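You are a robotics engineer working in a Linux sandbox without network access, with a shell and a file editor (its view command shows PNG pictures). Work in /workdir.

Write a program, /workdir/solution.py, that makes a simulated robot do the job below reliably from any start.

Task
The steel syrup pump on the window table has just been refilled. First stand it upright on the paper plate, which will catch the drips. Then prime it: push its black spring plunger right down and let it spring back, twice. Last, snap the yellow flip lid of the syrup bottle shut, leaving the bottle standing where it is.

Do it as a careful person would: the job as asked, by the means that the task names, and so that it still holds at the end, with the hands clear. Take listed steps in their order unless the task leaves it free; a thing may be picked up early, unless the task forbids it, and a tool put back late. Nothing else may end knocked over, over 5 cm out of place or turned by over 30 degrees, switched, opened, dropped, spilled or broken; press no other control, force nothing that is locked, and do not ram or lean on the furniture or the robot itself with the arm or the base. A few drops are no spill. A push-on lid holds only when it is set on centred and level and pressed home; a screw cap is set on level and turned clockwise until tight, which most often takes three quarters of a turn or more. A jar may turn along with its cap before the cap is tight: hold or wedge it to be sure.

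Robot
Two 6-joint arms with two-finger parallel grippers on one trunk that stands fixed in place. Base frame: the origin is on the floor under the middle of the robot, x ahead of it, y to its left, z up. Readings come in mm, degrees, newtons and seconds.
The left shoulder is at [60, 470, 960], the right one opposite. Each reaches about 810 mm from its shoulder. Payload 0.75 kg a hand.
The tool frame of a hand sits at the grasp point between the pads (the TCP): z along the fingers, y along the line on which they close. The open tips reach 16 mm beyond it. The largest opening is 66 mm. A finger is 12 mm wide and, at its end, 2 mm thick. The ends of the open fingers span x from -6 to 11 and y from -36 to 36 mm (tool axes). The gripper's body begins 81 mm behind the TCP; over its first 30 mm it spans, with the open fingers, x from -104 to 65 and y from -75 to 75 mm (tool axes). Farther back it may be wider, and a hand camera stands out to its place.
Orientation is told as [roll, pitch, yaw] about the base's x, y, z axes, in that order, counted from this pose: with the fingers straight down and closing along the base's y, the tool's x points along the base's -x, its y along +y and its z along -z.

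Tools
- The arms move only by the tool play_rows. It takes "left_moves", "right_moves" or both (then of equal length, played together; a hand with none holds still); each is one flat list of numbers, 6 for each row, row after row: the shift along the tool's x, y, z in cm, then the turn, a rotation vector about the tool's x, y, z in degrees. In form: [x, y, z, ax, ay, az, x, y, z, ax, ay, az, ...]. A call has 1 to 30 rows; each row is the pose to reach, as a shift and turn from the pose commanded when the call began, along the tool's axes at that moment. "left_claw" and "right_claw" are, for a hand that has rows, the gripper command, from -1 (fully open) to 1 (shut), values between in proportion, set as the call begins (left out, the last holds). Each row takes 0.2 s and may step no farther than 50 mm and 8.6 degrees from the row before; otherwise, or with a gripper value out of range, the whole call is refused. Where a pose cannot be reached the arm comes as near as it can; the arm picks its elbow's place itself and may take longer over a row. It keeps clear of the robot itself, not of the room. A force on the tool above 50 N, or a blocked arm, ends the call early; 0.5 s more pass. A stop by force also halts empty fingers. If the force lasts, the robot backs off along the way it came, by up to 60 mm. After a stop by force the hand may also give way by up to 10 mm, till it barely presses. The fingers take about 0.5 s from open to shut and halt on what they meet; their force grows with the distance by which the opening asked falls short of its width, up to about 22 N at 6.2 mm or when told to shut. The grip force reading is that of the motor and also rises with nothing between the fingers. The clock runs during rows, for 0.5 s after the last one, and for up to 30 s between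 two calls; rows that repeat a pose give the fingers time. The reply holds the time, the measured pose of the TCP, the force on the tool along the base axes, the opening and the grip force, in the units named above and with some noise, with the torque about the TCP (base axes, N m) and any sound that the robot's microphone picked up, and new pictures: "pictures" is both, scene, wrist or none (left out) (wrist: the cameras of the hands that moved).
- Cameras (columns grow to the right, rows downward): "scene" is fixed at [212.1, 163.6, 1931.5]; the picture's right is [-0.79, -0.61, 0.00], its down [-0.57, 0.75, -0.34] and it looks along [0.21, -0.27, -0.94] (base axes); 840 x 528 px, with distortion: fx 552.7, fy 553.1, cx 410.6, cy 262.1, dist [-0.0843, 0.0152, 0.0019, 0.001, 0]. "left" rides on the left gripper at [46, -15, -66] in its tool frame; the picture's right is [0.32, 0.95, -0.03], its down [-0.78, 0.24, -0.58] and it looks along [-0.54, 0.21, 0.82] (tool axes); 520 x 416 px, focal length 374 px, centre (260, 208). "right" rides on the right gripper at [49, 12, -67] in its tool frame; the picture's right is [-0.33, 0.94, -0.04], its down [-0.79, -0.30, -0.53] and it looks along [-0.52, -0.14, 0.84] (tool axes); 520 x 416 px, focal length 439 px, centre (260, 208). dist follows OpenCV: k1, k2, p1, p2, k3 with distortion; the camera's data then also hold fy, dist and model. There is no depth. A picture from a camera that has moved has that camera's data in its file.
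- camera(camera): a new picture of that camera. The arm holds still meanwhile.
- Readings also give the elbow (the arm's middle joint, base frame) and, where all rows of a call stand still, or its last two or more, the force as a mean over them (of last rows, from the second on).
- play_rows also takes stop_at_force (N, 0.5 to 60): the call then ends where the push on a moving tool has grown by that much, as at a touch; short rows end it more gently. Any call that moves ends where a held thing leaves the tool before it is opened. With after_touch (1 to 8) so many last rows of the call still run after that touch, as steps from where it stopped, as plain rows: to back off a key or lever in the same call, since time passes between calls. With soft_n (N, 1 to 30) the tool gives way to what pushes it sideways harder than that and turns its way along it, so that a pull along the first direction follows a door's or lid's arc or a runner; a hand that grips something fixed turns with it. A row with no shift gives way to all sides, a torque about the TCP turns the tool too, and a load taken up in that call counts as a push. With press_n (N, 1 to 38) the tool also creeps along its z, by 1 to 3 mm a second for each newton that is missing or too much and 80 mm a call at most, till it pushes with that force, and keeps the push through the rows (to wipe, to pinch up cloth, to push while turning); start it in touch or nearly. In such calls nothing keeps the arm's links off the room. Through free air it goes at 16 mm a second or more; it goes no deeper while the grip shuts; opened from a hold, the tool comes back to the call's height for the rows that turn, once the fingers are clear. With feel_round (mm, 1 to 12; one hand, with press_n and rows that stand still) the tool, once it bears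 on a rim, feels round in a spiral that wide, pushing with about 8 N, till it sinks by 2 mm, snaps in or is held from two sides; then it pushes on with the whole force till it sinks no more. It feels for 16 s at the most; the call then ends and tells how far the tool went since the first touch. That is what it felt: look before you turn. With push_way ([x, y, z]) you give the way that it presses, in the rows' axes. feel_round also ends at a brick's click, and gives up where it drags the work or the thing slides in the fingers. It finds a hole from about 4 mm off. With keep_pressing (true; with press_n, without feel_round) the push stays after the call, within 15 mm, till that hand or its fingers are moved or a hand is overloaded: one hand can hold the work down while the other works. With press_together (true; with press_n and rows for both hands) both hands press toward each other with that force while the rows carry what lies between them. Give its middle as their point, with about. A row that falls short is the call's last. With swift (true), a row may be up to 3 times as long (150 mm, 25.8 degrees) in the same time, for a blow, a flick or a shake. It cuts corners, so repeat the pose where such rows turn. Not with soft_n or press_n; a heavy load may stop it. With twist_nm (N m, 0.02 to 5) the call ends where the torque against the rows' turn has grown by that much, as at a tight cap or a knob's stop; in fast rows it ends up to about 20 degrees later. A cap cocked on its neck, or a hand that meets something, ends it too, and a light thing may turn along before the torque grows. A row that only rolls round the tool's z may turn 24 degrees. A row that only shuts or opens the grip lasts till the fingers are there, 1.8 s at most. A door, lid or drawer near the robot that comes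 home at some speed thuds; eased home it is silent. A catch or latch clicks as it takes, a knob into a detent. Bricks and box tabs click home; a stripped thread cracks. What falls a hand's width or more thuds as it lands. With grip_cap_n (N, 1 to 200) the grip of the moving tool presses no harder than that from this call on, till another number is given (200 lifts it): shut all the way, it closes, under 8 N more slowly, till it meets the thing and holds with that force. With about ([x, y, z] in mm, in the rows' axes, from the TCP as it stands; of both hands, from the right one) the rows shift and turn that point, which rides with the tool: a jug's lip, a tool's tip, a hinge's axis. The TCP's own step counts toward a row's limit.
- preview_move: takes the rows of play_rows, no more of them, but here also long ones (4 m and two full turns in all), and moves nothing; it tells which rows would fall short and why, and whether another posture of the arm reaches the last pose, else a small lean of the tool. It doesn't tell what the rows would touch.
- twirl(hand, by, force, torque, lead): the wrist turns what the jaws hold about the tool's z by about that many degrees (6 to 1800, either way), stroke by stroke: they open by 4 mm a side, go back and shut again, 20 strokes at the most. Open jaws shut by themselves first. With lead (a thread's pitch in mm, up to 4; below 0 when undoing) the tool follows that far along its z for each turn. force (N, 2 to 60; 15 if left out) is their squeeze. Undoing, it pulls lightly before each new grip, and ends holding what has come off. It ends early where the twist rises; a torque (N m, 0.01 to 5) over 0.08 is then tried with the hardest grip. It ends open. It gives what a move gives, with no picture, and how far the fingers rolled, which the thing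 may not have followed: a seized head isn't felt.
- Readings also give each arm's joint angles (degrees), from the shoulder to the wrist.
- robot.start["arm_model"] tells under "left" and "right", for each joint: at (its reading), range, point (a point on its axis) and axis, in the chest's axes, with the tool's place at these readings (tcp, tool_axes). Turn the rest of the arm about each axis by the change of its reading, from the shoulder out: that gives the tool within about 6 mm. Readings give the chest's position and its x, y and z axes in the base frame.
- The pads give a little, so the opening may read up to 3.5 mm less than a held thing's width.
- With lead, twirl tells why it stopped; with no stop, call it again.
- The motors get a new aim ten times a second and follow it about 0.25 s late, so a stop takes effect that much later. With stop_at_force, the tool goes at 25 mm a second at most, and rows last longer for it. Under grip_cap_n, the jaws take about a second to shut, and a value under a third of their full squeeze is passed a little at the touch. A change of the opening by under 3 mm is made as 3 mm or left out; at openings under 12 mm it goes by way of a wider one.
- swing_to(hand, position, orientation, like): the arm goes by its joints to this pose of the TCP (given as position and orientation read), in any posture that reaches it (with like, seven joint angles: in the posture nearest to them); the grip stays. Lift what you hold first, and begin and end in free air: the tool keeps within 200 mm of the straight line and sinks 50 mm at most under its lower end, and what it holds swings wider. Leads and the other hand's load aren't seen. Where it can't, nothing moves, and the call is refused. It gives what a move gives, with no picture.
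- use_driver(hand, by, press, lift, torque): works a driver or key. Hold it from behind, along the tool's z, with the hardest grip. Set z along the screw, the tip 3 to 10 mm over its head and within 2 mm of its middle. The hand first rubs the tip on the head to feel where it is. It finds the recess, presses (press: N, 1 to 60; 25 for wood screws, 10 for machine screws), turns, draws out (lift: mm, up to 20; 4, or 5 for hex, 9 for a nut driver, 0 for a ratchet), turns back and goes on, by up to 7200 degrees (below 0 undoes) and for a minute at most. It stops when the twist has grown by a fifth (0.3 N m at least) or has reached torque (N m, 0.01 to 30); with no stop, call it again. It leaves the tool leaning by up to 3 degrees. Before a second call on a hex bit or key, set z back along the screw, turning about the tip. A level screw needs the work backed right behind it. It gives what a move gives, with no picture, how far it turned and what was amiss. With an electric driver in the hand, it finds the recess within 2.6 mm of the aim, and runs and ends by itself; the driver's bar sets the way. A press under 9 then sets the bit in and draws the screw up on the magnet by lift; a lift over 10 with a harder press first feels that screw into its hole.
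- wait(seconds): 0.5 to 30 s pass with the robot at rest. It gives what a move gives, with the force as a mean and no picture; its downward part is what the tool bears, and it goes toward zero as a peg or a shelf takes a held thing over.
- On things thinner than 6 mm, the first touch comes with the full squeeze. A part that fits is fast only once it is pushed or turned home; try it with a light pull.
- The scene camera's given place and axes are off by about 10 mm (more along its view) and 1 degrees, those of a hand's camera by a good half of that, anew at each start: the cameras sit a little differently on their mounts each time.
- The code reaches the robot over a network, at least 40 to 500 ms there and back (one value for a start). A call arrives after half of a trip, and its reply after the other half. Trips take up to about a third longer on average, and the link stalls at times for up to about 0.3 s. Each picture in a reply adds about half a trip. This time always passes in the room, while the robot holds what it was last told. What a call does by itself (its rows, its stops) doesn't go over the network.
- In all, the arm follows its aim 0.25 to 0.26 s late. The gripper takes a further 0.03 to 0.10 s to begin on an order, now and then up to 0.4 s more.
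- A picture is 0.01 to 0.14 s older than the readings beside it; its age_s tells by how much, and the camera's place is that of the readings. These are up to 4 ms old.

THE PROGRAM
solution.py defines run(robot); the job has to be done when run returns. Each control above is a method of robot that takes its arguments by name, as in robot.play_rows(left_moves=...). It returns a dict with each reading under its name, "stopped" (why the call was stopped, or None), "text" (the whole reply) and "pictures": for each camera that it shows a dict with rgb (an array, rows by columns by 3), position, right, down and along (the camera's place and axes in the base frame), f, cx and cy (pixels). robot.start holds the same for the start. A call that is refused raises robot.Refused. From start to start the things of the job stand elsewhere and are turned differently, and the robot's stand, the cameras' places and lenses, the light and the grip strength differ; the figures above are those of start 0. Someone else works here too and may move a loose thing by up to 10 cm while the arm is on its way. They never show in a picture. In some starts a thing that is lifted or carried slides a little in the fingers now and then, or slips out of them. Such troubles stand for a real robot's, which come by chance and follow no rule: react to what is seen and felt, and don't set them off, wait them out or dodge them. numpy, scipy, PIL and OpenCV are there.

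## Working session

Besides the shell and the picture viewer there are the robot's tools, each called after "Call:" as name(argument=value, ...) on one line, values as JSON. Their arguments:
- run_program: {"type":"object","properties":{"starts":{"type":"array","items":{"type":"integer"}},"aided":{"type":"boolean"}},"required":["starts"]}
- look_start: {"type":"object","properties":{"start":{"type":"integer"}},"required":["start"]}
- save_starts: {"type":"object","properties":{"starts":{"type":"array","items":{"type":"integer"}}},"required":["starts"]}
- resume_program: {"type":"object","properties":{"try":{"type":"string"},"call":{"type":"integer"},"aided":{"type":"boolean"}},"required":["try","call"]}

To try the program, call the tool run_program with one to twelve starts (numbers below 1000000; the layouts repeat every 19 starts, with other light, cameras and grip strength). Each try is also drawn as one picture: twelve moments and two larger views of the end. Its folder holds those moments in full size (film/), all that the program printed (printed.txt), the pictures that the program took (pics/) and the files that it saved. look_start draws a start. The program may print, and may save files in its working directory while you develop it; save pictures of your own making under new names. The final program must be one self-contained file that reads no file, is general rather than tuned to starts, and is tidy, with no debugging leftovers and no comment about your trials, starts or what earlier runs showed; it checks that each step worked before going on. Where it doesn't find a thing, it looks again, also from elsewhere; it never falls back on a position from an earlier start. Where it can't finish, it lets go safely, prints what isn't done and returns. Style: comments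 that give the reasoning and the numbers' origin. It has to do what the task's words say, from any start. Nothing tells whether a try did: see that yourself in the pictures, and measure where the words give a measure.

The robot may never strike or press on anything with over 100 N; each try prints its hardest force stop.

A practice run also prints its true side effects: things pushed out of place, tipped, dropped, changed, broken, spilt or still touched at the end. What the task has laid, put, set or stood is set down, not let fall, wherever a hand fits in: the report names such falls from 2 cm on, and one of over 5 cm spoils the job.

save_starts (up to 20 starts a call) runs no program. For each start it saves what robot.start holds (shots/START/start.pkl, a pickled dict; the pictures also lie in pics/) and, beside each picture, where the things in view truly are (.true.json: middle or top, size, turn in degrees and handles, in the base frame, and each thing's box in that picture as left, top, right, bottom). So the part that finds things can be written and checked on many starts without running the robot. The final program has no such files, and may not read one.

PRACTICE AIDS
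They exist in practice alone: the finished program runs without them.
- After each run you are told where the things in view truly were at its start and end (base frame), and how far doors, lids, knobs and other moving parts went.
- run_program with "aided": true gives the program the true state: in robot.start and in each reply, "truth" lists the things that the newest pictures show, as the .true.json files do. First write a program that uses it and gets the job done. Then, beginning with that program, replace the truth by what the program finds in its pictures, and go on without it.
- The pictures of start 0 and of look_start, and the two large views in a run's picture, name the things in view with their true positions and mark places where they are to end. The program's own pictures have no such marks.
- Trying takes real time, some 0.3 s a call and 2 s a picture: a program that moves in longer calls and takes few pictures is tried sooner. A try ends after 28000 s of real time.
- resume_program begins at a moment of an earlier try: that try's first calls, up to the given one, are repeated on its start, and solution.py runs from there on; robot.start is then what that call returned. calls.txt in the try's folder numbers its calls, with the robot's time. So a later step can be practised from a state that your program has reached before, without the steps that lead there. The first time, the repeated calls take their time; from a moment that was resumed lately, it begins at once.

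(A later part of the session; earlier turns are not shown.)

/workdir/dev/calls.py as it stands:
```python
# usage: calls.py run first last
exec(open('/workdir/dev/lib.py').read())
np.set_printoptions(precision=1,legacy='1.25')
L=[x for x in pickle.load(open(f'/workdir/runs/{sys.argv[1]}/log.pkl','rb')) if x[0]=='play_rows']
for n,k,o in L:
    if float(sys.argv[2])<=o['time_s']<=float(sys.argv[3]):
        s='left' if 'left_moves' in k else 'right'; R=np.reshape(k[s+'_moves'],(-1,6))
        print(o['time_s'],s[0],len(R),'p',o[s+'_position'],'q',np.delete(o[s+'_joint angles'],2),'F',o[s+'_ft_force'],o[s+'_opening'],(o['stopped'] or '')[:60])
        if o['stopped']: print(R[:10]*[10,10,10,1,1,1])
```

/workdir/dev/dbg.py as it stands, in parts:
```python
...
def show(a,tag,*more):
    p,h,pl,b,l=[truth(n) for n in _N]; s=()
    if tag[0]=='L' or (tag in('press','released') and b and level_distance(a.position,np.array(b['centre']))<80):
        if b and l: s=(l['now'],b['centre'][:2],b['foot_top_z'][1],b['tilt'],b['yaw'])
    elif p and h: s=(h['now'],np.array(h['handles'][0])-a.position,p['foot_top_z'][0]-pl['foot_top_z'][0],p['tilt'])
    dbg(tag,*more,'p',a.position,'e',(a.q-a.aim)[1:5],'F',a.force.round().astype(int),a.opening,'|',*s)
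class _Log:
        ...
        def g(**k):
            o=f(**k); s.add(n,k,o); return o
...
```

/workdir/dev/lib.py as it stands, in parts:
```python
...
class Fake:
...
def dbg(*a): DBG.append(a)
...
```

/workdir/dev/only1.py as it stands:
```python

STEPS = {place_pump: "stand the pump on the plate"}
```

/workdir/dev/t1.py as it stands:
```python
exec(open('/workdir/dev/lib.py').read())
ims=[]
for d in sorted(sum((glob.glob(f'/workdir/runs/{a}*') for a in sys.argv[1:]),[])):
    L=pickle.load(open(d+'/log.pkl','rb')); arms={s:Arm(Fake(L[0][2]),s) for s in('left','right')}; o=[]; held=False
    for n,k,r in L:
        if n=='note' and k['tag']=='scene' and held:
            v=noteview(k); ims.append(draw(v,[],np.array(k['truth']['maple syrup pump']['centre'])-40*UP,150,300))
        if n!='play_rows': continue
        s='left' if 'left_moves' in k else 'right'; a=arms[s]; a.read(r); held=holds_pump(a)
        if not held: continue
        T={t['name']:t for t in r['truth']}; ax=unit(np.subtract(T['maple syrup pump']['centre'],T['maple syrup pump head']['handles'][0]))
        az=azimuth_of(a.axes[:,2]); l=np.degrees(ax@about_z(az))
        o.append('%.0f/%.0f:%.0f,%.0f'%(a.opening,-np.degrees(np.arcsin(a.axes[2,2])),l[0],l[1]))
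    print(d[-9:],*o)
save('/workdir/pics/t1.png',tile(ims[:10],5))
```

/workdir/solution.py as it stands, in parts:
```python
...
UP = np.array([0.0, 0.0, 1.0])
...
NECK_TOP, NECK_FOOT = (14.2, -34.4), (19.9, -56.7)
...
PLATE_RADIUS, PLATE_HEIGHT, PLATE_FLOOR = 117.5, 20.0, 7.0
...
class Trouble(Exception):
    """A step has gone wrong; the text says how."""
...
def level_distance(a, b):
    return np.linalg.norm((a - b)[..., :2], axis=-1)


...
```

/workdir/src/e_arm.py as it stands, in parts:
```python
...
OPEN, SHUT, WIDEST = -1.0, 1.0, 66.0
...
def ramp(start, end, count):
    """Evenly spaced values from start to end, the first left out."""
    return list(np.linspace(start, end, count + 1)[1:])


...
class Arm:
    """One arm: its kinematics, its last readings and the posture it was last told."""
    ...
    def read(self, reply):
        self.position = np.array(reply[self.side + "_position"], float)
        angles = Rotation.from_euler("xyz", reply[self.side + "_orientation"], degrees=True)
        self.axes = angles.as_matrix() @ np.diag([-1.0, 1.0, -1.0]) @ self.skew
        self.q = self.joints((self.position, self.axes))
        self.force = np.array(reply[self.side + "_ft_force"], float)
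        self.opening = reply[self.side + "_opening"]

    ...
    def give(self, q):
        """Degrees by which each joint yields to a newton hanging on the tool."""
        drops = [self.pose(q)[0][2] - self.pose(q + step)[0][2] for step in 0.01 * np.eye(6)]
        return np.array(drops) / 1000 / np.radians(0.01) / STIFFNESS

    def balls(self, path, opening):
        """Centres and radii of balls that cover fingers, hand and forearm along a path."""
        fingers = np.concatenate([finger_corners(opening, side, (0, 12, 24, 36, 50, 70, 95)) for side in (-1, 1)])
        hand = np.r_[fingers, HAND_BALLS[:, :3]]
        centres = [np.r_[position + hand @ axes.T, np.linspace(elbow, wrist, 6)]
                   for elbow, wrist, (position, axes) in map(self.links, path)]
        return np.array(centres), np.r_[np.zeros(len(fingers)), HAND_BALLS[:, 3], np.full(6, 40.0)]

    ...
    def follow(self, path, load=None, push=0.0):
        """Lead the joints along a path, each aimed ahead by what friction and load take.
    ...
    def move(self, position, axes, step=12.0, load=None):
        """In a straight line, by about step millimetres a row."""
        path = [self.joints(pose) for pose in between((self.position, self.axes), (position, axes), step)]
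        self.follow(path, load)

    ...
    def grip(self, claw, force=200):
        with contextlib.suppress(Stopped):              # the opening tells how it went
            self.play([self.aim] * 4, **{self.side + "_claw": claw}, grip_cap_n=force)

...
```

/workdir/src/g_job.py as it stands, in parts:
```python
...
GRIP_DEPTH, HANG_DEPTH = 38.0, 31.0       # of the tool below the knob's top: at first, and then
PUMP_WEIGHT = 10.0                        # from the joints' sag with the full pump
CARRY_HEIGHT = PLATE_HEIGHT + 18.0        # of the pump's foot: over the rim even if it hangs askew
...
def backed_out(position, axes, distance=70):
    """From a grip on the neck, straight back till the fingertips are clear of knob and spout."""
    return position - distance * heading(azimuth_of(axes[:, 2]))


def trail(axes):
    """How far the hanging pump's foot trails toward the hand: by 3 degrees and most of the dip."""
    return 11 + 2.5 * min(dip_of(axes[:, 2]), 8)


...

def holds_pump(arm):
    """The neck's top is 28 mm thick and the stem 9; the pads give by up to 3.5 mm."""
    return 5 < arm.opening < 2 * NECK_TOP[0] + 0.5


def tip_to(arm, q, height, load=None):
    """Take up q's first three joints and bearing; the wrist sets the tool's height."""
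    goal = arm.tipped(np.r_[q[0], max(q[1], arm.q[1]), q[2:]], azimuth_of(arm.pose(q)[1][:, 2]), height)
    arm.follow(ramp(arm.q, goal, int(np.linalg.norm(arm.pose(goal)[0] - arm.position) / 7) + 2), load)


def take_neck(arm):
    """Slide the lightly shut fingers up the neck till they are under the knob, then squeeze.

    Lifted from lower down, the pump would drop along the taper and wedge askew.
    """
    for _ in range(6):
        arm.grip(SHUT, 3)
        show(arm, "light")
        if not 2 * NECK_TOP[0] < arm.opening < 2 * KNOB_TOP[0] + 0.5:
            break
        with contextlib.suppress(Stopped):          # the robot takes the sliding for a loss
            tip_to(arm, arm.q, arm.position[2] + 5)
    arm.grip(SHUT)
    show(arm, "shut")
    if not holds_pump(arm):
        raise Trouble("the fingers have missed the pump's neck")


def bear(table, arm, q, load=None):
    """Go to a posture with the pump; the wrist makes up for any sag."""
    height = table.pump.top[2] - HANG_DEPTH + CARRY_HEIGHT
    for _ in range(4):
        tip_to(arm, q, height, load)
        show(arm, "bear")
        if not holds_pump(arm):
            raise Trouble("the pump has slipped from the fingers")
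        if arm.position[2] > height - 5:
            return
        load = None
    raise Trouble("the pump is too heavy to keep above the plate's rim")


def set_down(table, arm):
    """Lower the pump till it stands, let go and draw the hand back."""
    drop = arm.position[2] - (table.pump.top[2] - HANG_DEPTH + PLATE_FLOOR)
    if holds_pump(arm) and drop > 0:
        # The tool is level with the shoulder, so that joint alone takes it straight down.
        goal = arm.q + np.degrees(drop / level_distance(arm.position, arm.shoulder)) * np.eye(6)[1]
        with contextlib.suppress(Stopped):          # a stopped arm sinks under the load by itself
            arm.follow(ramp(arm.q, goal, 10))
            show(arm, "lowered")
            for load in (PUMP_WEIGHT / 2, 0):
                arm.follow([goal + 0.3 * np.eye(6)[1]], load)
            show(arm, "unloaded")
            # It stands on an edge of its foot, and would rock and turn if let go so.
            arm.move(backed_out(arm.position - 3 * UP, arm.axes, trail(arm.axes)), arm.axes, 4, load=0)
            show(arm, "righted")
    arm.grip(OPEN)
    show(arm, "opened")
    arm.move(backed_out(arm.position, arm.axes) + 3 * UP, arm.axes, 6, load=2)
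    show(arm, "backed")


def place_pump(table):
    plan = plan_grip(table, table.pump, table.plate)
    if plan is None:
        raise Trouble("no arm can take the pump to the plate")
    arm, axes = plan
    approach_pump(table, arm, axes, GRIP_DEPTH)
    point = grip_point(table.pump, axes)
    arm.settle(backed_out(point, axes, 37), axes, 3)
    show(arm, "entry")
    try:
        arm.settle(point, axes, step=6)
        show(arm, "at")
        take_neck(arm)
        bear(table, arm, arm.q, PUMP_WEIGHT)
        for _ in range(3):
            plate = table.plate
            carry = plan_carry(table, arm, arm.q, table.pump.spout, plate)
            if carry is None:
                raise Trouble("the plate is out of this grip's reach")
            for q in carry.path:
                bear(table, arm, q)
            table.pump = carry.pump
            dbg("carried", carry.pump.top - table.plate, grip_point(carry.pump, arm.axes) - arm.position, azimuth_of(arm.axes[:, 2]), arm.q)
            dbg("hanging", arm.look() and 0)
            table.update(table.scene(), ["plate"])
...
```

Call:
run_program(starts=[7,15,16,17,18,19,20,21,22,23,24,25], aided=true)

```text
start 7: the program ran to its end; ended at 107 s after 49 calls; force stops 0; side effects: none; picture: runs/024_start7/film.png
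truly, at the start (base frame, mm): maple syrup pump middle [525.0, -275.0, 864.0], turned -8.0 degrees; paper plate middle [573.0, -57.0, 774.0], turned 176.0 degrees; maple syrup pump head middle [522.0, -296.0, 987.0], slid to -0.0 (shut 0.0, open 13.0); cane syrup bottle flip lid middle [404.0, 20.0, 934.0], turned to 130.7 degrees (shut 0.0, open 150.0); cane syrup bottle middle [371.0, 21.0, 842.0], turned -91.0 degrees
truly, at the end (base frame, mm): maple syrup pump middle [551.0, -47.0, 871.0], turned 19.0 degrees; paper plate middle [574.0, -56.0, 774.0], turned 176.0 degrees; maple syrup pump head middle [558.0, -68.0, 994.0], slid to -0.0 (shut 0.0, open 13.0); cane syrup bottle flip lid middle [404.0, 20.0, 934.0], turned to 130.8 degrees (shut 0.0, open 150.0)
truly, parts that move: maple syrup pump head slides from 0 (shut) to 13 (open) mm: -0 at the start, -0 to 0.1 on the way, -0 at the end; cane syrup bottle flip lid turns from 0 (shut) to 150 (open) degrees: 130.7 at the start, 130.7 to 130.8 on the way, 130.8 at the end

start 15: the program ran to its end; ended at 98 s after 43 calls; force stops 0; side effects: none; picture: runs/024_start15/film.png
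truly, at the start (base frame, mm): maple syrup pump middle [509.0, -183.0, 878.0], turned 99.0 degrees; paper plate middle [571.0, 36.0, 788.0], turned -42.0 degrees; maple syrup pump head middle [530.0, -179.0, 1002.0], slid to -0.0 (shut 0.0, open 13.0); cane syrup bottle flip lid middle [415.0, 123.0, 948.0], turned to 123.0 degrees (shut 0.0, open 150.0); cane syrup bottle middle [385.0, 126.0, 856.0], turned -96.0 degrees
truly, at the end (base frame, mm): maple syrup pump middle [552.0, 33.0, 885.0], turned 100.0 degrees; paper plate middle [571.0, 36.0, 788.0], turned -42.0 degrees; maple syrup pump head middle [573.0, 36.0, 1009.0], slid to -0.0 (shut 0.0, open 13.0); cane syrup bottle flip lid middle [415.0, 123.0, 948.0], turned to 123.0 degrees (shut 0.0, open 150.0)
truly, parts that move: maple syrup pump head slides from 0 (shut) to 13 (open) mm: -0 at the start, -0 to -0 on the way, -0 at the end; cane syrup bottle flip lid turns from 0 (shut) to 150 (open) degrees: 123 at the start, 123 to 123 on the way, 123 at the end

start 16: the program ran to its end; ended at 96 s after 43 calls; force stops 0; side effects: none; picture: runs/024_start16/film.png
truly, at the start (base frame, mm): maple syrup pump middle [500.0, -204.0, 873.0], turned -161.0 degrees; paper plate middle [554.0, 42.0, 783.0], turned -59.0 degrees; maple syrup pump head middle [493.0, -184.0, 997.0], slid to -0.0 (shut 0.0, open 13.0); cane syrup bottle flip lid middle [384.0, 115.0, 944.0], turned to 120.0 degrees (shut 0.0, open 150.0); cane syrup bottle middle [354.0, 116.0, 851.0], turned -92.0 degrees
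truly, at the end (base frame, mm): maple syrup pump middle [561.0, 17.0, 880.0], turned -150.0 degrees; paper plate middle [554.0, 42.0, 783.0], turned -59.0 degrees; maple syrup pump head middle [550.0, 36.0, 1004.0], slid to -0.0 (shut 0.0, open 13.0); cane syrup bottle flip lid middle [384.0, 115.0, 944.0], turned to 120.0 degrees (shut 0.0, open 150.0)
truly, parts that move: maple syrup pump head slides from 0 (shut) to 13 (open) mm: -0 at the start, -0 to -0 on the way, -0 at the end; cane syrup bottle flip lid turns from 0 (shut) to 150 (open) degrees: 120 at the start, 120 to 120 on the way, 120 at the end

start 17: the program ran to its end; ended at 99 s after 44 calls; force stops 0; side effects: none; picture: runs/024_start17/film.png
truly, at the start (base frame, mm): maple syrup pump middle [520.0, -203.0, 873.0], turned -92.0 degrees; paper plate middle [578.0, 17.0, 783.0], turned 101.0 degrees; maple syrup pump head middle [499.0, -202.0, 997.0], slid to -0.0 (shut 0.0, open 13.0); cane syrup bottle flip lid middle [411.0, 115.0, 949.0], turned to 116.3 degrees (shut 0.0, open 150.0); cane syrup bottle middle [381.0, 118.0, 853.0], turned -96.0 degrees
truly, at the end (base frame, mm): maple syrup pump middle [591.0, 2.0, 880.0], turned -130.0 degrees; paper plate middle [578.0, 17.0, 783.0], turned 101.0 degrees; maple syrup pump head middle [574.0, 16.0, 1004.0], slid to -0.0 (shut 0.0, open 13.0); cane syrup bottle flip lid middle [411.0, 115.0, 949.0], turned to 116.3 degrees (shut 0.0, open 150.0)
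truly, parts that move: maple syrup pump head slides from 0 (shut) to 13 (open) mm: -0 at the start, -0 to -0 on the way, -0 at the end; cane syrup bottle flip lid turns from 0 (shut) to 150 (open) degrees: 116.3 at the start, 116.3 to 116.3 on the way, 116.3 at the end

start 18: the program ran to its end; ended at 140 s after 60 calls; force stops 0; side effects: maple pump is still touched; maple pump was dropped, not set down; maple syrup pump was let fall 17 cm into its place; picture: runs/024_start18/film.png
truly, at the start (base frame, mm): maple syrup pump middle [518.0, -313.0, 875.0], turned 12.0 degrees; paper plate middle [587.0, -98.0, 785.0], turned 7.0 degrees; maple syrup pump head middle [523.0, -334.0, 999.0], slid to -0.0 (shut 0.0, open 13.0); cane syrup bottle flip lid middle [419.0, -13.0, 946.0], turned to 109.0 degrees (shut 0.0, open 150.0); cane syrup bottle middle [393.0, -11.0, 852.0], turned -95.0 degrees
truly, at the end (base frame, mm): maple syrup pump middle [218.0, -213.0, 871.0], turned -82.0 degrees; paper plate middle [587.0, -98.0, 785.0], turned 7.0 degrees; maple syrup pump head middle [158.0, -213.0, 981.0], slid to -0.0 (shut 0.0, open 13.0); cane syrup bottle flip lid middle [419.0, -13.0, 946.0], turned to 109.1 degrees (shut 0.0, open 150.0)
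truly, parts that move: maple syrup pump head slides from 0 (shut) to 13 (open) mm: -0 at the start, -0 to -0 on the way, -0 at the end; cane syrup bottle flip lid turns from 0 (shut) to 150 (open) degrees: 109 at the start, 109 to 109.1 on the way, 109.1 at the end
Trying to stand the pump on the plate: the pump has slipped from the fingers.
Giving up: cannot see the pump.
Not done: stand the pump on the plate.

start 19: the program ran to its end; ended at 92 s after 42 calls; force stops 0; side effects: none; picture: runs/024_start19/film.png
truly, at the start (base frame, mm): maple syrup pump middle [528.0, -258.0, 873.0], turned 90.0 degrees; paper plate middle [562.0, -27.0, 783.0], turned 119.0 degrees; maple syrup pump head middle [550.0, -258.0, 996.0], slid to -0.0 (shut 0.0, open 13.0); cane syrup bottle flip lid middle [398.0, 43.0, 950.0], turned to 124.0 degrees (shut 0.0, open 150.0); cane syrup bottle middle [366.0, 42.0, 854.0], turned -88.0 degrees
truly, at the end (base frame, mm): maple syrup pump middle [537.0, -30.0, 880.0], turned 98.0 degrees; paper plate middle [562.0, -27.0, 783.0], turned 119.0 degrees; maple syrup pump head middle [558.0, -27.0, 1003.0], slid to -0.0 (shut 0.0, open 13.0); cane syrup bottle flip lid middle [398.0, 43.0, 950.0], turned to 124.1 degrees (shut 0.0, open 150.0)
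truly, parts that move: maple syrup pump head slides from 0 (shut) to 13 (open) mm: -0 at the start, -0 to -0 on the way, -0 at the end; cane syrup bottle flip lid turns from 0 (shut) to 150 (open) degrees: 124 at the start, 124 to 124.1 on the way, 124.1 at the end

start 20: the program ran to its end; ended at 102 s after 45 calls; force stops 0; side effects: none; picture: runs/024_start20/film.png
truly, at the start (base frame, mm): maple syrup pump middle [527.0, -63.0, 869.0], turned 7.0 degrees; paper plate middle [563.0, 139.0, 779.0], turned 128.0 degrees; maple syrup pump head middle [530.0, -85.0, 992.0], slid to -0.0 (shut 0.0, open 13.0); cane syrup bottle flip lid middle [393.0, 224.0, 943.0], turned to 148.6 degrees (shut 0.0, open 150.0); cane syrup bottle middle [356.0, 223.0, 852.0], turned -88.0 degrees
truly, at the end (base frame, mm): maple syrup pump middle [565.0, 153.0, 876.0], turned -17.0 degrees; paper plate middle [563.0, 139.0, 779.0], turned 128.0 degrees; maple syrup pump head middle [558.0, 132.0, 999.0], slid to -0.0 (shut 0.0, open 13.0); cane syrup bottle flip lid middle [393.0, 224.0, 943.0], turned to 148.6 degrees (shut 0.0, open 150.0); cane syrup bottle middle [356.0, 223.0, 852.0], turned -88.0 degrees
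truly, parts that move: maple syrup pump head slides from 0 (shut) to 13 (open) mm: -0 at the start, -0 to -0 on the way, -0 at the end; cane syrup bottle flip lid turns from 0 (shut) to 150 (open) degrees: 148.6 at the start, 148.6 to 148.6 on the way, 148.6 at the end

start 21: the program ran to its end; ended at 100 s after 43 calls; force stops 0; side effects: none; picture: runs/024_start21/film.png
truly, at the start (base frame, mm): maple syrup pump middle [519.0, -45.0, 869.0], turned -44.0 degrees; paper plate middle [570.0, 179.0, 779.0], turned 161.0 degrees; maple syrup pump head middle [504.0, -61.0, 992.0], slid to -0.0 (shut 0.0, open 13.0); cane syrup bottle flip lid middle [407.0, 266.0, 944.0], turned to 120.0 degrees (shut 0.0, open 150.0); cane syrup bottle middle [377.0, 269.0, 848.0], turned -95.0 degrees
truly, at the end (base frame, mm): maple syrup pump middle [583.0, 194.0, 875.0], turned -60.0 degrees; paper plate middle [571.0, 178.0, 778.0], turned 161.0 degrees; maple syrup pump head middle [564.0, 183.0, 999.0], slid to -0.0 (shut 0.0, open 13.0); cane syrup bottle flip lid middle [407.0, 266.0, 944.0], turned to 120.0 degrees (shut 0.0, open 150.0); cane syrup bottle middle [377.0, 269.0, 848.0], turned -95.0 degrees
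truly, parts that move: maple syrup pump head slides from 0 (shut) to 13 (open) mm: -0 at the start, -0 to -0 on the way, -0 at the end; cane syrup bottle flip lid turns from 0 (shut) to 150 (open) degrees: 120 at the start, 120 to 120 on the way, 120 at the end

start 22: the program ran to its end; ended at 93 s after 44 calls; force stops 0; side effects: none; picture: runs/024_start22/film.png
truly, at the start (base frame, mm): maple syrup pump middle [514.0, -103.0, 868.0], turned 116.0 degrees; paper plate middle [550.0, 126.0, 778.0], turned -19.0 degrees; maple syrup pump head middle [534.0, -93.0, 992.0], slid to -0.0 (shut 0.0, open 13.0); cane syrup bottle flip lid middle [393.0, 205.0, 954.0], turned to 133.3 degrees (shut 0.0, open 150.0); cane syrup bottle middle [357.0, 205.0, 854.0], turned -90.0 degrees
truly, at the end (base frame, mm): maple syrup pump middle [530.0, 114.0, 875.0], turned 121.0 degrees; paper plate middle [550.0, 125.0, 778.0], turned -19.0 degrees; maple syrup pump head middle [549.0, 125.0, 999.0], slid to -0.0 (shut 0.0, open 13.0); cane syrup bottle flip lid middle [393.0, 205.0, 954.0], turned to 133.4 degrees (shut 0.0, open 150.0); cane syrup bottle middle [357.0, 205.0, 854.0], turned -90.0 degrees
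truly, parts that move: maple syrup pump head slides from 0 (shut) to 13 (open) mm: -0 at the start, -0 to -0 on the way, -0 at the end; cane syrup bottle flip lid turns from 0 (shut) to 150 (open) degrees: 133.3 at the start, 133.3 to 133.4 on the way, 133.4 at the end

start 23: the program ran to its end; ended at 120 s after 48 calls; force stops 0; side effects: none; picture: runs/024_start23/film.png
truly, at the start (base frame, mm): maple syrup pump middle [527.0, -116.0, 871.0], turned 22.0 degrees; paper plate middle [558.0, 114.0, 781.0], turned 175.0 degrees; maple syrup pump head middle [536.0, -137.0, 995.0], slid to -0.0 (shut 0.0, open 13.0); cane syrup bottle flip lid middle [402.0, 197.0, 957.0], turned to 137.9 degrees (shut 0.0, open 150.0); cane syrup bottle middle [365.0, 198.0, 858.0], turned -91.0 degrees
truly, at the end (base frame, mm): maple syrup pump middle [536.0, 130.0, 878.0], turned 47.0 degrees; paper plate middle [559.0, 114.0, 781.0], turned 175.0 degrees; maple syrup pump head middle [553.0, 115.0, 1002.0], slid to -0.0 (shut 0.0, open 13.0); cane syrup bottle flip lid middle [402.0, 197.0, 957.0], turned to 137.9 degrees (shut 0.0, open 150.0); cane syrup bottle middle [365.0, 198.0, 858.0], turned -91.0 degrees
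truly, parts that move: maple syrup pump head slides from 0 (shut) to 13 (open) mm: -0 at the start, -0 to -0 on the way, -0 at the end; cane syrup bottle flip lid turns from 0 (shut) to 150 (open) degrees: 137.9 at the start, 137.9 to 137.9 on the way, 137.9 at the end

start 24: the program ran to its end; ended at 102 s after 44 calls; force stops 0; side effects: none; picture: runs/024_start24/film.png
truly, at the start (base frame, mm): maple syrup pump middle [533.0, -243.0, 867.0], turned 89.0 degrees; paper plate middle [549.0, -13.0, 777.0], turned -71.0 degrees; maple syrup pump head middle [555.0, -244.0, 991.0], slid to -0.0 (shut 0.0, open 13.0); cane syrup bottle flip lid middle [375.0, 42.0, 939.0], turned to 120.0 degrees (shut 0.0, open 150.0); cane syrup bottle middle [345.0, 40.0, 845.0], turned -86.0 degrees
truly, at the end (base frame, mm): maple syrup pump middle [528.0, -28.0, 874.0], turned 103.0 degrees; paper plate middle [549.0, -12.0, 777.0], turned -70.0 degrees; maple syrup pump head middle [550.0, -23.0, 998.0], slid to -0.0 (shut 0.0, open 13.0); cane syrup bottle flip lid middle [375.0, 42.0, 939.0], turned to 120.0 degrees (shut 0.0, open 150.0)
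truly, parts that move: maple syrup pump head slides from 0 (shut) to 13 (open) mm: -0 at the start, -0 to -0 on the way, -0 at the end; cane syrup bottle flip lid turns from 0 (shut) to 150 (open) degrees: 120 at the start, 120 to 120 on the way, 120 at the end

start 25: the program ran to its end; ended at 109 s after 44 calls; force stops 0; side effects: none; picture: runs/024_start25/film.png
truly, at the start (base frame, mm): maple syrup pump middle [513.0, -212.0, 875.0], turned 154.0 degrees; paper plate middle [585.0, -10.0, 785.0], turned 96.0 degrees; maple syrup pump head middle [522.0, -192.0, 998.0], slid to -0.0 (shut 0.0, open 13.0); cane syrup bottle flip lid middle [426.0, 99.0, 952.0], turned to 130.6 degrees (shut 0.0, open 150.0); cane syrup bottle middle [393.0, 101.0, 857.0], turned -95.0 degrees
truly, at the end (base frame, mm): maple syrup pump middle [571.0, -31.0, 882.0], turned 155.0 degrees; paper plate middle [585.0, -10.0, 785.0], turned 96.0 degrees; maple syrup pump head middle [580.0, -11.0, 1006.0], slid to -0.0 (shut 0.0, open 13.0); cane syrup bottle flip lid middle [426.0, 99.0, 952.0], turned to 130.6 degrees (shut 0.0, open 150.0)
truly, parts that move: maple syrup pump head slides from 0 (shut) to 13 (open) mm: -0 at the start, -0 to -0 on the way, -0 at the end; cane syrup bottle flip lid turns from 0 (shut) to 150 (open) degrees: 130.6 at the start, 130.6 to 130.6 on the way, 130.6 at the end
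```

```bash
cd /workdir; python dev/sum.py 024
```

```text
024_start7 carry r h33-45 tilt13 F29 e2.0 rel5>1 err [-19  -5] arm [6 2] out86 seen29/84 | q0.72
024_start15 carry r h36-46 tilt1 F34 e2.1 rel2>0 err [ 2 -3] arm [ 6 -1] out81 seen20/80 | q0.71
024_start16 carry r h32-42 tilt3 F33 e2.2 rel4>0 err [-4  0] arm [6 0] out75 seen23/77 | q0.73
024_start17 carry r h34-44 tilt2 F38 e2.1 rel3>0 err [-4  4] arm [ 6 -1] out80 seen18/82 | q0.84
024_start18 carry r h30-30 tilt4 F26 e3.3 seen224/313 | q0.11
      55.5 TROUBLE the pump has slipped from the fingers
      62.1    !! {'heard': 'thud'}
024_start19 carry r h34-45 tilt1 F29 e2.0 rel3>0 err [-2  1] arm [7 0] out75 seen25/75 | q0.69
024_start20 carry l h33-43 tilt2 F36 e4.6 rel1>0 err [ 8 -4] arm [7 0] out86 seen18/83 | q0.75
024_start21 carry l h34-40 tilt2 F33 e2.9 rel3>2 err [-4 -7] arm [5 0] out82 seen22/82 | q0.70
024_start22 carry r h32-48 tilt3 F40 e3.7 rel0>0 err [1 1] arm [ 6 -1] out77 seen23/77 | q0.69
024_start23 carry r h35-44 tilt3 F40 e3.0 rel3>0 err [-5  4] arm [ 7 -1] out72 seen28/73 | q0.72
024_start24 carry r h31-43 tilt3 F28 e2.2 rel4>1 err [-9 -7] arm [4 1] out77 seen26/76 | q0.75
024_start25 carry r h32-45 tilt3 F33 e2.0 rel0>0 err [-3  3] arm [ 6 -1] out75 seen24/77 | q0.75
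```

```bash
cd /workdir && for s in 18 7; do grep -v -E "^[0-9.]+ (plate|pump|bottle|track|mount|travel) " runs/024_start$s/dbg.txt | grep -v "left the" | cut -c1-130 | sed -n 2,22p; echo; done; python dev/t1.py 024_start7 024_start18
```

```text
12.7 grip plan 11 ['right' 26.86 [15 12 2.4] 23.47 [31.7 33.0 91.6 157.2 38.9 18.6]]
22.9 skew right [2.6 0.7 -0.0] [0.5 0.8 2.5]
28.8 skew right [-0.95 0.09 -0.65] [-0.26 0.18 1.93]
32.3 entry p [492.6 -332.0 965.8] e [-0.41 -0.28 -0.35 -0.45] F [-2 2 6] 65.9 | -0.0 [30.4 20.0 43.2] 0.0 0
36.1 at p [524.6 -314.1 965.7] e [1.56 -0.39 0.12 0.28] F [13 0 -9] 65.9 | -0.0 [-1.6 2.1 43.3] 0.0 0
39.9 light p [523.8 -314.7 965.3] e [1.34 -0.24 -0.01 -0.12] F [9 -1 -2] 33.0 | -0.0 [-1.8 2.7 43.7] 0.0 0
43.4 light p [524.7 -314.3 970.6] e [0.0 -0.0 -0.0 -0.0] F [-1 0 -2] 30.0 | -0.0 [-2.7 2.3 38.4] 0.0 0
46.0 light p [524.9 -314.0 974.6] e [0.01 0.02 0.2 -0.02] F [-1 0 -2] 28.1 | -0.0 [-2.9 2.0 34.4] 0.0 0
47.4 shut p [524.8 -314.0 974.6] e [0.02 0.01 -0.01 0.03] F [0 0 -2] 27.9 | -0.0 [-2.8 2.0 34.4] 0.0 0
50.2 bear p [526.3 -312.7 1016.2] e [3.3 0.9 -1.0 -1.8] F [9 1 -24] 31.5 | -0.0 [-3.3 1.7 27.8] 30.0 4
51.9 opened p [526.6 -314.2 1018.7] e [3.3 1.0 -0.5 -1.2] F [9 1 -23] 65.9 | -0.0 [3.4 -8.8 22.3] 25.0 11
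55.5 backed p [467.8 -351.6 999.5] e [4.1 0.4 -0.2 -1.2] F [19 3 -32] 65.9 | -0.0 [4.2 -9.4 20.5] 5.0 9
55.5 TROUBLE the pump has slipped from the fingers
62.1    !! {'heard': 'thud'}
140.1 on plate 224.11 312.85

23.0 grip plan 10 ['right' 15.11 [-23 12 7.74] 0.11 [44.5 37.3 83.2 -147.1 37.4 -27.9]]
34.1 skew right [-4.0 -4.1 -0.0] [-0.8 4.2 -3.7]
39.8 skew right [-0.52 -0.3 -0.4] [-1.3 4.6 -4.1]
42.4 entry p [489.9 -298.1 949.6] e [-0.51 0.31 0.4 -0.32] F [-9 -4 6] 66.0 | -0.0 [35.1 23.1 48.4] 0.0 0
44.8 at p [527.8 -302.1 951.0] e [-0.65 0.42 -0.04 -0.28] F [-10 -4 4] 66.0 | -0.0 [-2.8 27.1 47.0] 0.0 0
48.7 light p [528.1 -298.8 950.7] e [-0.49 0.2 -0.46 -0.55] F [-5 -3 1] 31.5 | -0.0 [-4.1 24.8 47.3] 0.0 0
51.4 light p [528.8 -298.9 950.9] e [-0.14 0.13 0.48 -1.17] F [-3 2 2] 31.2 | -0.0 [-3.8 24.9 47.1] 0.0 0
54.4 light p [530.2 -298.9 956.4] e [-0.0 0.0 0.0 0.0] F [1 1 0] 28.5 | -0.0 [-6.2 24.9 41.6] 0.0 0
57.1 light p [530.3 -298.9 956.7] e [0.01 0.07 0.63 -1.17] F [2 1 0] 28.5 | -0.0 [-6.3 24.9 41.3] 0.0 0
59.8 light p [530.8 -299.1 956.9] e [0.51 0.23 0.58 -1.02] F [-1 1 -1] 28.2 | -0.0 [-5.8 25.1 41.1] 0.0 0
61.3 shut p [530.8 -299.1 956.9] e [0.53 0.19 0.78 -0.97] F [1 0 -3] 27.9 | 0.1 [-5.8 25.1 41.1] 0.0 0
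63.9 bear p [536.1 -300.9 1001.3] e [1.78 1.48 1.38 -1.54] F [-10 -6 -12] 27.9 | -0.0 [-15.1 26.9 38.7] 33.0 13
66.1 bear p [546.1 -275.8 1005.2] e [1.16 1.44 1.62 -1.17] F [-16 -10 -12] 27.6 | -0.0 [-7.1 27.8 38.8] 45.0 1
68.1 bear p [554.9 -247.5 997.1] e [1.5 1.51 1.12 -0.8] F [-12 -8 -13] 27.6 | -0.0 [-7.9 27.5 38.9] 36.0 1
70.0 bear p [561.8 -221.0 998.2] e [1.54 1.56 1.19 -0.83] F [-16 -10 -13] 27.6 | -0.0 [-8.8 27.0 38.8] 37.0 2
71.8 bear p [567.9 -194.2 998.5] e [1.6 1.62 0.85 -0.82] F [-17 -12 -12] 27.6 | -0.0 [-9.9 27.2 38.5] 37.0 2
73.7 bear p [571.3 -165.9 998.3] e [1.71 1.57 1.17 -0.7] F [-16 -13 -12] 27.6 | -0.0 [-10.3 26.9 37.7] 35.0 2
75.6 bear p [574.3 -138.4 996.7] e [1.93 1.45 1.22 -0.98] F [-15 -13 -13] 27.6 | -0.0 [-11.3 25.4 37.3] 33.0 3
77.4 bear p [575.3 -113.6 999.2] e [1.75 1.62 1.29 -1.11] F [-16 -15 -13] 27.6 | -0.0 [-12.3 24.6 36.8] 35.0 3
79.5 bear p [574.9 -85.9 997.3] e [1.96 1.77 0.82 -0.73] F [-17 -15 -13] 27.6 | -0.0 [-12.9 23.9 36.7] 33.0 3
81.3 bear p [572.0 -57.3 999.2] e [1.95 1.65 1.03 -0.96] F [-18 -18 -14] 27.6 | -0.0 [-14.0 23.3 36.8] 34.0 3

4_start18 28/10:0,0 28/10:0,0 28/10:0,0
24_start7 28/14:0,0 28/14:0,0 28/14:0,0 28/14:0,0 28/13:0,0 28/13:0,0 28/13:0,0 28/0:12,1 28/1:0,-1 28/1:-1,-1 28/2:-1,-1 28/2:-1,-2 28/2:-2,-2 28/3:-2,-2 28/3:-2,-2 28/3:-2,-2 28/3:-2,-2 28/5:-5,-3 28/5:-4,-3 28/5:-4,-3 28/5:-0,-1
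```

View /workdir/runs/024_start18/film.png

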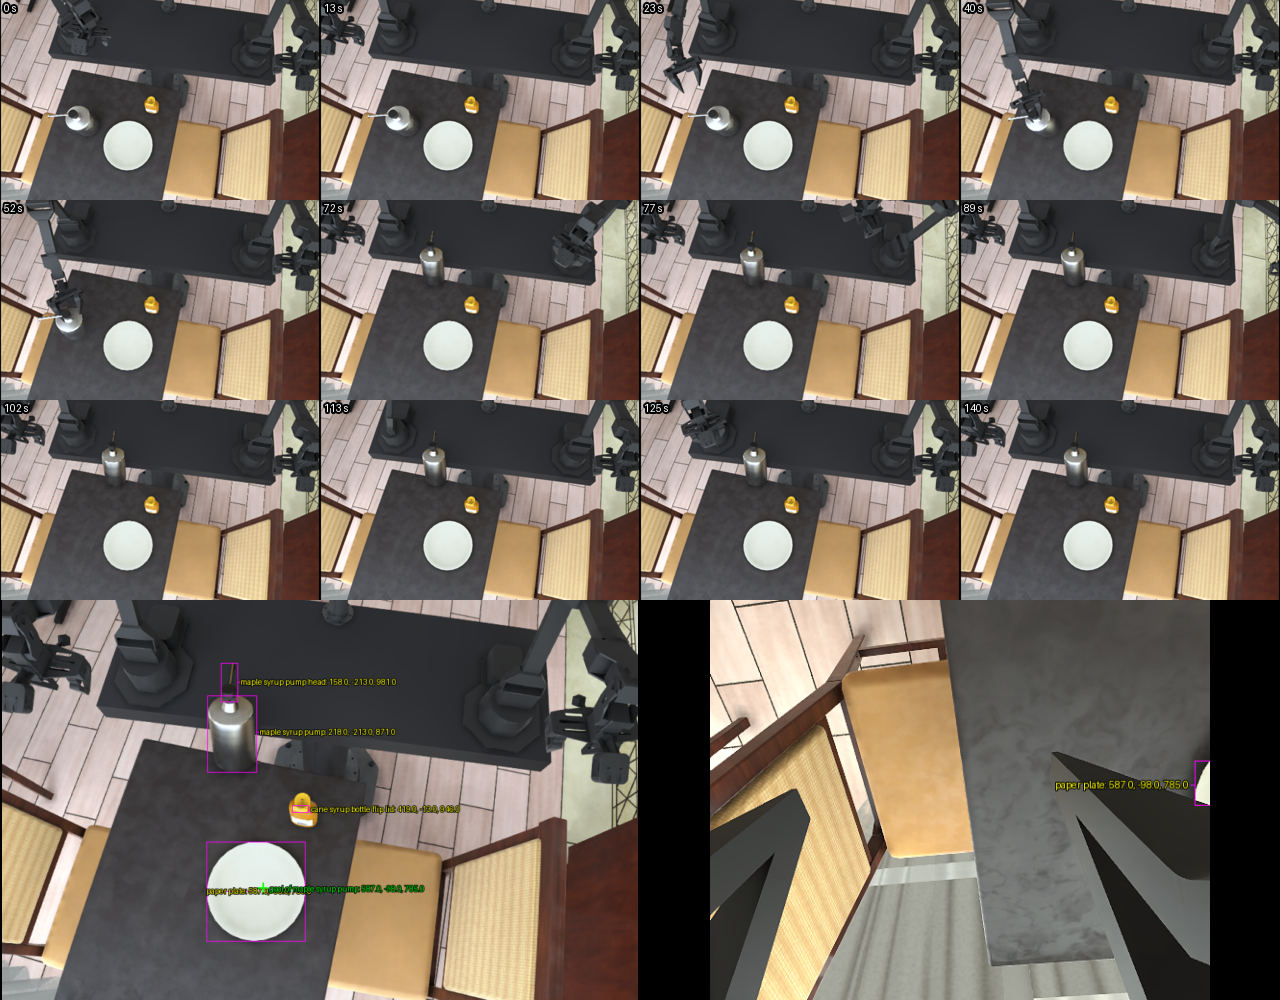

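```bash
cd /workdir && cat > dev/g1.py <<'E'
exec(open('/workdir/dev/lib.py').read())
for d in sorted(sum((glob.glob(f'/workdir/runs/{a}*') for a in sys.argv[1:]),[])):
    o=[]
    for n,k,r in pickle.load(open(d+'/log.pkl','rb')):
        if n!='play_rows': continue
        s='left' if 'left_moves' in k else 'right'
        if 5<r[s+'_opening']<40: o.append('%.1f/%.0f'%(r[s+'_opening'],r[s+'_grip_force']))
    print(d[-11:],*o[:10])
E
python dev/g1.py 024 020_start5 020_start7 020_start4; python dev/calls.py 024_start18 47 51
```

```text
/020_start4 31.5/23 27.0/23 26.8/23 26.5/23 26.2/24 26.2/24 26.2/23 26.2/22 26.2/23 26.2/23
/020_start5 31.3/33 31.6/33 31.6/33 31.3/33 31.3/34 31.3/33 31.3/33 31.3/32 31.3/33 31.3/33
/020_start7 31.8/33 31.8/33 31.8/32 31.8/33 31.8/33 31.8/33 31.8/33 31.8/33 31.8/33 31.8/33
024_start15 31.5/3 28.9/3 28.9/4 28.3/2 28.3/2 28.1/30 27.3/28 27.0/27 27.0/26 27.0/27
024_start16 31.7/2 29.5/3 29.5/3 28.4/3 28.4/4 28.1/30 26.6/26 26.6/26 26.6/26 26.6/26
024_start17 32.6/2 30.3/3 30.3/4 28.4/3 28.4/3 28.1/32 27.2/29 27.0/29 27.0/28 27.0/28
024_start18 33.0/3 30.0/2 30.0/2 28.1/3 28.1/3 27.9/32 31.5/33
024_start19 31.2/3 29.2/2 29.2/3 28.5/3 28.5/2 28.1/2 28.1/2 28.1/26 27.3/24 26.9/24
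024_start20 33.6/2 32.0/2 32.0/2 30.6/2 30.4/2 28.4/2 28.4/2 28.4/21 28.0/20 27.8/20
024_start21 32.9/3 29.9/3 29.9/3 28.3/2 28.3/2 28.1/26 27.0/23 26.9/23 26.9/22 26.9/22
024_start22 32.2/4 29.6/2 29.6/1 28.7/3 28.7/3 28.4/3 28.4/4 27.8/30 26.7/27 26.7/26
024_start23 32.0/3 29.8/3 29.8/4 28.5/3 28.5/3 28.2/2 28.2/2 27.8/30 26.9/26 26.6/26
024_start24 31.9/3 29.1/4 29.1/3 28.5/2 28.5/2 28.2/3 28.2/3 27.6/31 26.7/28 26.7/28
024_start25 33.1/4 30.8/3 30.8/3 28.5/3 28.9/4 28.1/2 28.1/2 28.1/32 27.4/31 27.4/30
/024_start7 31.5/4 31.2/4 31.2/4 28.5/13 28.5/3 28.5/4 28.5/3 28.2/2 28.2/3 27.9/32
47.4 r 4 p [524.8, -314.0, 974.6] q [  9.4  11.  130.3 146.9  45.5  18.1] F [-0.5, 0.2, -2.1] 27.9 
50.2 r 11 p [526.3, -312.7, 1016.2] q [  9.3  11.  130.5 151.7  57.3  15.9] F [9.0, 0.8, -23.5] 31.5 
```

```bash
cd /workdir && cat > dev/g2.py <<'E'
exec(open('/workdir/dev/lib.py').read())
import re
num=lambda s:[float(x) for x in re.findall(r'-?\d+\.?\d*',s)]
for d in sorted(sum((glob.glob(f'/workdir/runs/{a}*') for a in sys.argv[1:]),[])):
    L=pickle.load(open(d+'/log.pkl','rb')); arms={s:Arm(Fake(L[0][2]),s) for s in('left','right')}; R={round(r['time_s'],1):(k,r) for n,k,r in L if n=='play_rows'}
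    o=[];B=[];z0=0
    for l in open(d+'/dbg.txt'):
        t,w=l.split()[:2]
        if w in('at','bear','lowered','righted','opened','backed'):
            k,r=R[round(float(t),1)]; a=arms['left' if 'left_moves' in k else 'right']; a.read(r); e=np.array(num(re.search(r' e \[([^]]*)\]',l)[1]))[1:]; g=a.give(a.q)[2:5]; W=e@g/(g@g)
            z=num(l.split('|')[1])[3]
            if w=='bear': B.append(W); z0=z
            else: o.append('%s %.0fN'%(w,W)+(' d%.0f'%(z-z0+32) if z0 else ''))
    print(d[-11:],'bear %.0f-%.0f'%(min(B),max(B)),*o)
E
python dev/g2.py 024
```

```text
024_start15 bear 9-12 at -0N lowered 10N d32 righted -1N d32 opened 0N d34 backed 1N d26
024_start16 bear 8-12 at -0N lowered 10N d32 righted 1N d33 opened 0N d34 backed 1N d26
024_start17 bear 12-13 at -2N lowered 12N d32 righted 2N d33 opened 2N d33 backed 2N d24
024_start18 bear 10-10 at -2N opened 7N d26 backed 6N d25
024_start19 bear 8-10 at 2N lowered 9N d33 righted 1N d33 opened 2N d34 backed 1N d24
024_start20 bear 7-11 at 0N lowered 8N d32 righted 0N d32 opened -1N d30 backed -3N d21
024_start21 bear 6-11 at 4N lowered 7N d32 righted -2N d31 opened -2N d31 backed -3N d25
024_start22 bear 8-12 at 2N lowered 9N d32 righted 0N d33 opened -0N d34 backed 1N d28
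024_start23 bear 9-13 at 2N lowered 8N d32 righted 0N d33 opened 2N d34 backed 0N d27
024_start24 bear 9-11 at -1N lowered 9N d33 righted -0N d34 opened 0N d33 backed 0N d23
024_start25 bear 9-12 at -1N lowered 10N d32 righted 0N d32 opened 1N d33 backed 1N d23
/024_start7 bear 8-11 at 2N lowered 8N d32 righted -1N d32 opened -0N d33 backed -1N d25
```

```bash
cd /workdir && python - <<'E'
p='src/g_job.py'; s=open(p).read()
a=s.index('def holds_pump'); b=s.index('def tip_to')
s=s[:a]+'''def holds_pump(arm):
    """The stem is the thinnest part, at 9 mm, and the pads give by up to 3.5 mm."""
    return 5 < arm.opening < 2 * NECK_FOOT[0]


def under_knob(arm):
    """Whether the fingers are on the neck's top, and not on the knob or lower down."""
    return holds_pump(arm) and arm.opening < 2 * NECK_TOP[0] + 1


def standing_height(table, arm):
    """The tool's height at which the held pump touches the table."""
    # Held by its knob, it hangs 7 mm lower and so askew that its foot dips by as much again.
    return table.pump.top[2] - HANG_DEPTH + (0 if under_knob(arm) else 14)


'''+s[b:]
s=s.replace('''    if not holds_pump(arm):
        raise Trouble("the fingers have missed''','''    if not under_knob(arm):
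        raise Trouble("the fingers have missed''')
a=s.index('def bear'); b=s.index('def place_pump')
s=s[:a]+'''def bear(table, arm, q, load=None):
    """Go to a posture with the pump; the wrist makes up for any sag or slide."""
    for _ in range(4):
        try:
            tip_to(arm, q, standing_height(table, arm) + CARRY_HEIGHT, load)
            load = None
        except Stopped:                     # the fingers may yet catch it, but the arm sags anew
            arm.grip(SHUT)
            load = PUMP_WEIGHT
        show(arm, "bear")
        if not holds_pump(arm):
            raise Trouble("the pump has slipped from the fingers")
        if load is None and arm.position[2] > standing_height(table, arm) + CARRY_HEIGHT - 5:
            return
    raise Trouble("the pump is too heavy to keep above the plate's rim")


def set_down(table, arm):
    """Lower the pump till it stands, let go and draw the hand back."""
    # A pump that has slipped out may still hang on a finger by its spout.
    if holds_pump(arm) or arm.load() > PUMP_WEIGHT / 2:
        drop = max(arm.position[2] - standing_height(table, arm) - PLATE_FLOOR, 0)
        # The tool is level with the shoulder, so that joint alone takes it straight down.
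        goal = arm.q + np.degrees(drop / level_distance(arm.position, arm.shoulder)) * np.eye(6)[1]
        with contextlib.suppress(Stopped):          # a stopped arm sinks under the load by itself
            arm.follow(ramp(arm.q, goal, 10))
            show(arm, "lowered")
            for load in (PUMP_WEIGHT / 2, 0):
                arm.follow([goal + 0.3 * np.eye(6)[1]], load)
            show(arm, "unloaded")
            if drop and under_knob(arm):    # it stands on an edge of its foot, and would rock
                arm.move(backed_out(arm.position - 3 * UP, arm.axes, trail(arm.axes)), arm.axes, 4, load=0)
                show(arm, "righted")
    arm.grip(OPEN)
    show(arm, "opened")
    arm.move(backed_out(arm.position, arm.axes), arm.axes, 6, load=1)
    show(arm, "backed")


'''+s[b:]
s=s.replace('''        bear(table, arm, arm.q, PUMP_WEIGHT)
''','''        bear(table, arm, arm.q, PUMP_WEIGHT)
        if not under_knob(arm):
            raise Trouble("the pump has slid in the fingers")
''')
open(p,'w').write(s)
p='src/e_arm.py'; s=open(p).read()
s=s.replace('''    def balls(self, path, opening):''','''    def load(self):
        """What hangs on the tool, to about 3 N, by the sag of the joints with little friction."""
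        give = self.give(self.q)[2:5]
        return (self.q - self.aim)[2:5] @ give / (give @ give)

    def balls(self, path, opening):''')
open(p,'w').write(s)
E
cat src/*.py dev/only1.py dev/dbg.py > solution.py
```

```text
(no output)
```

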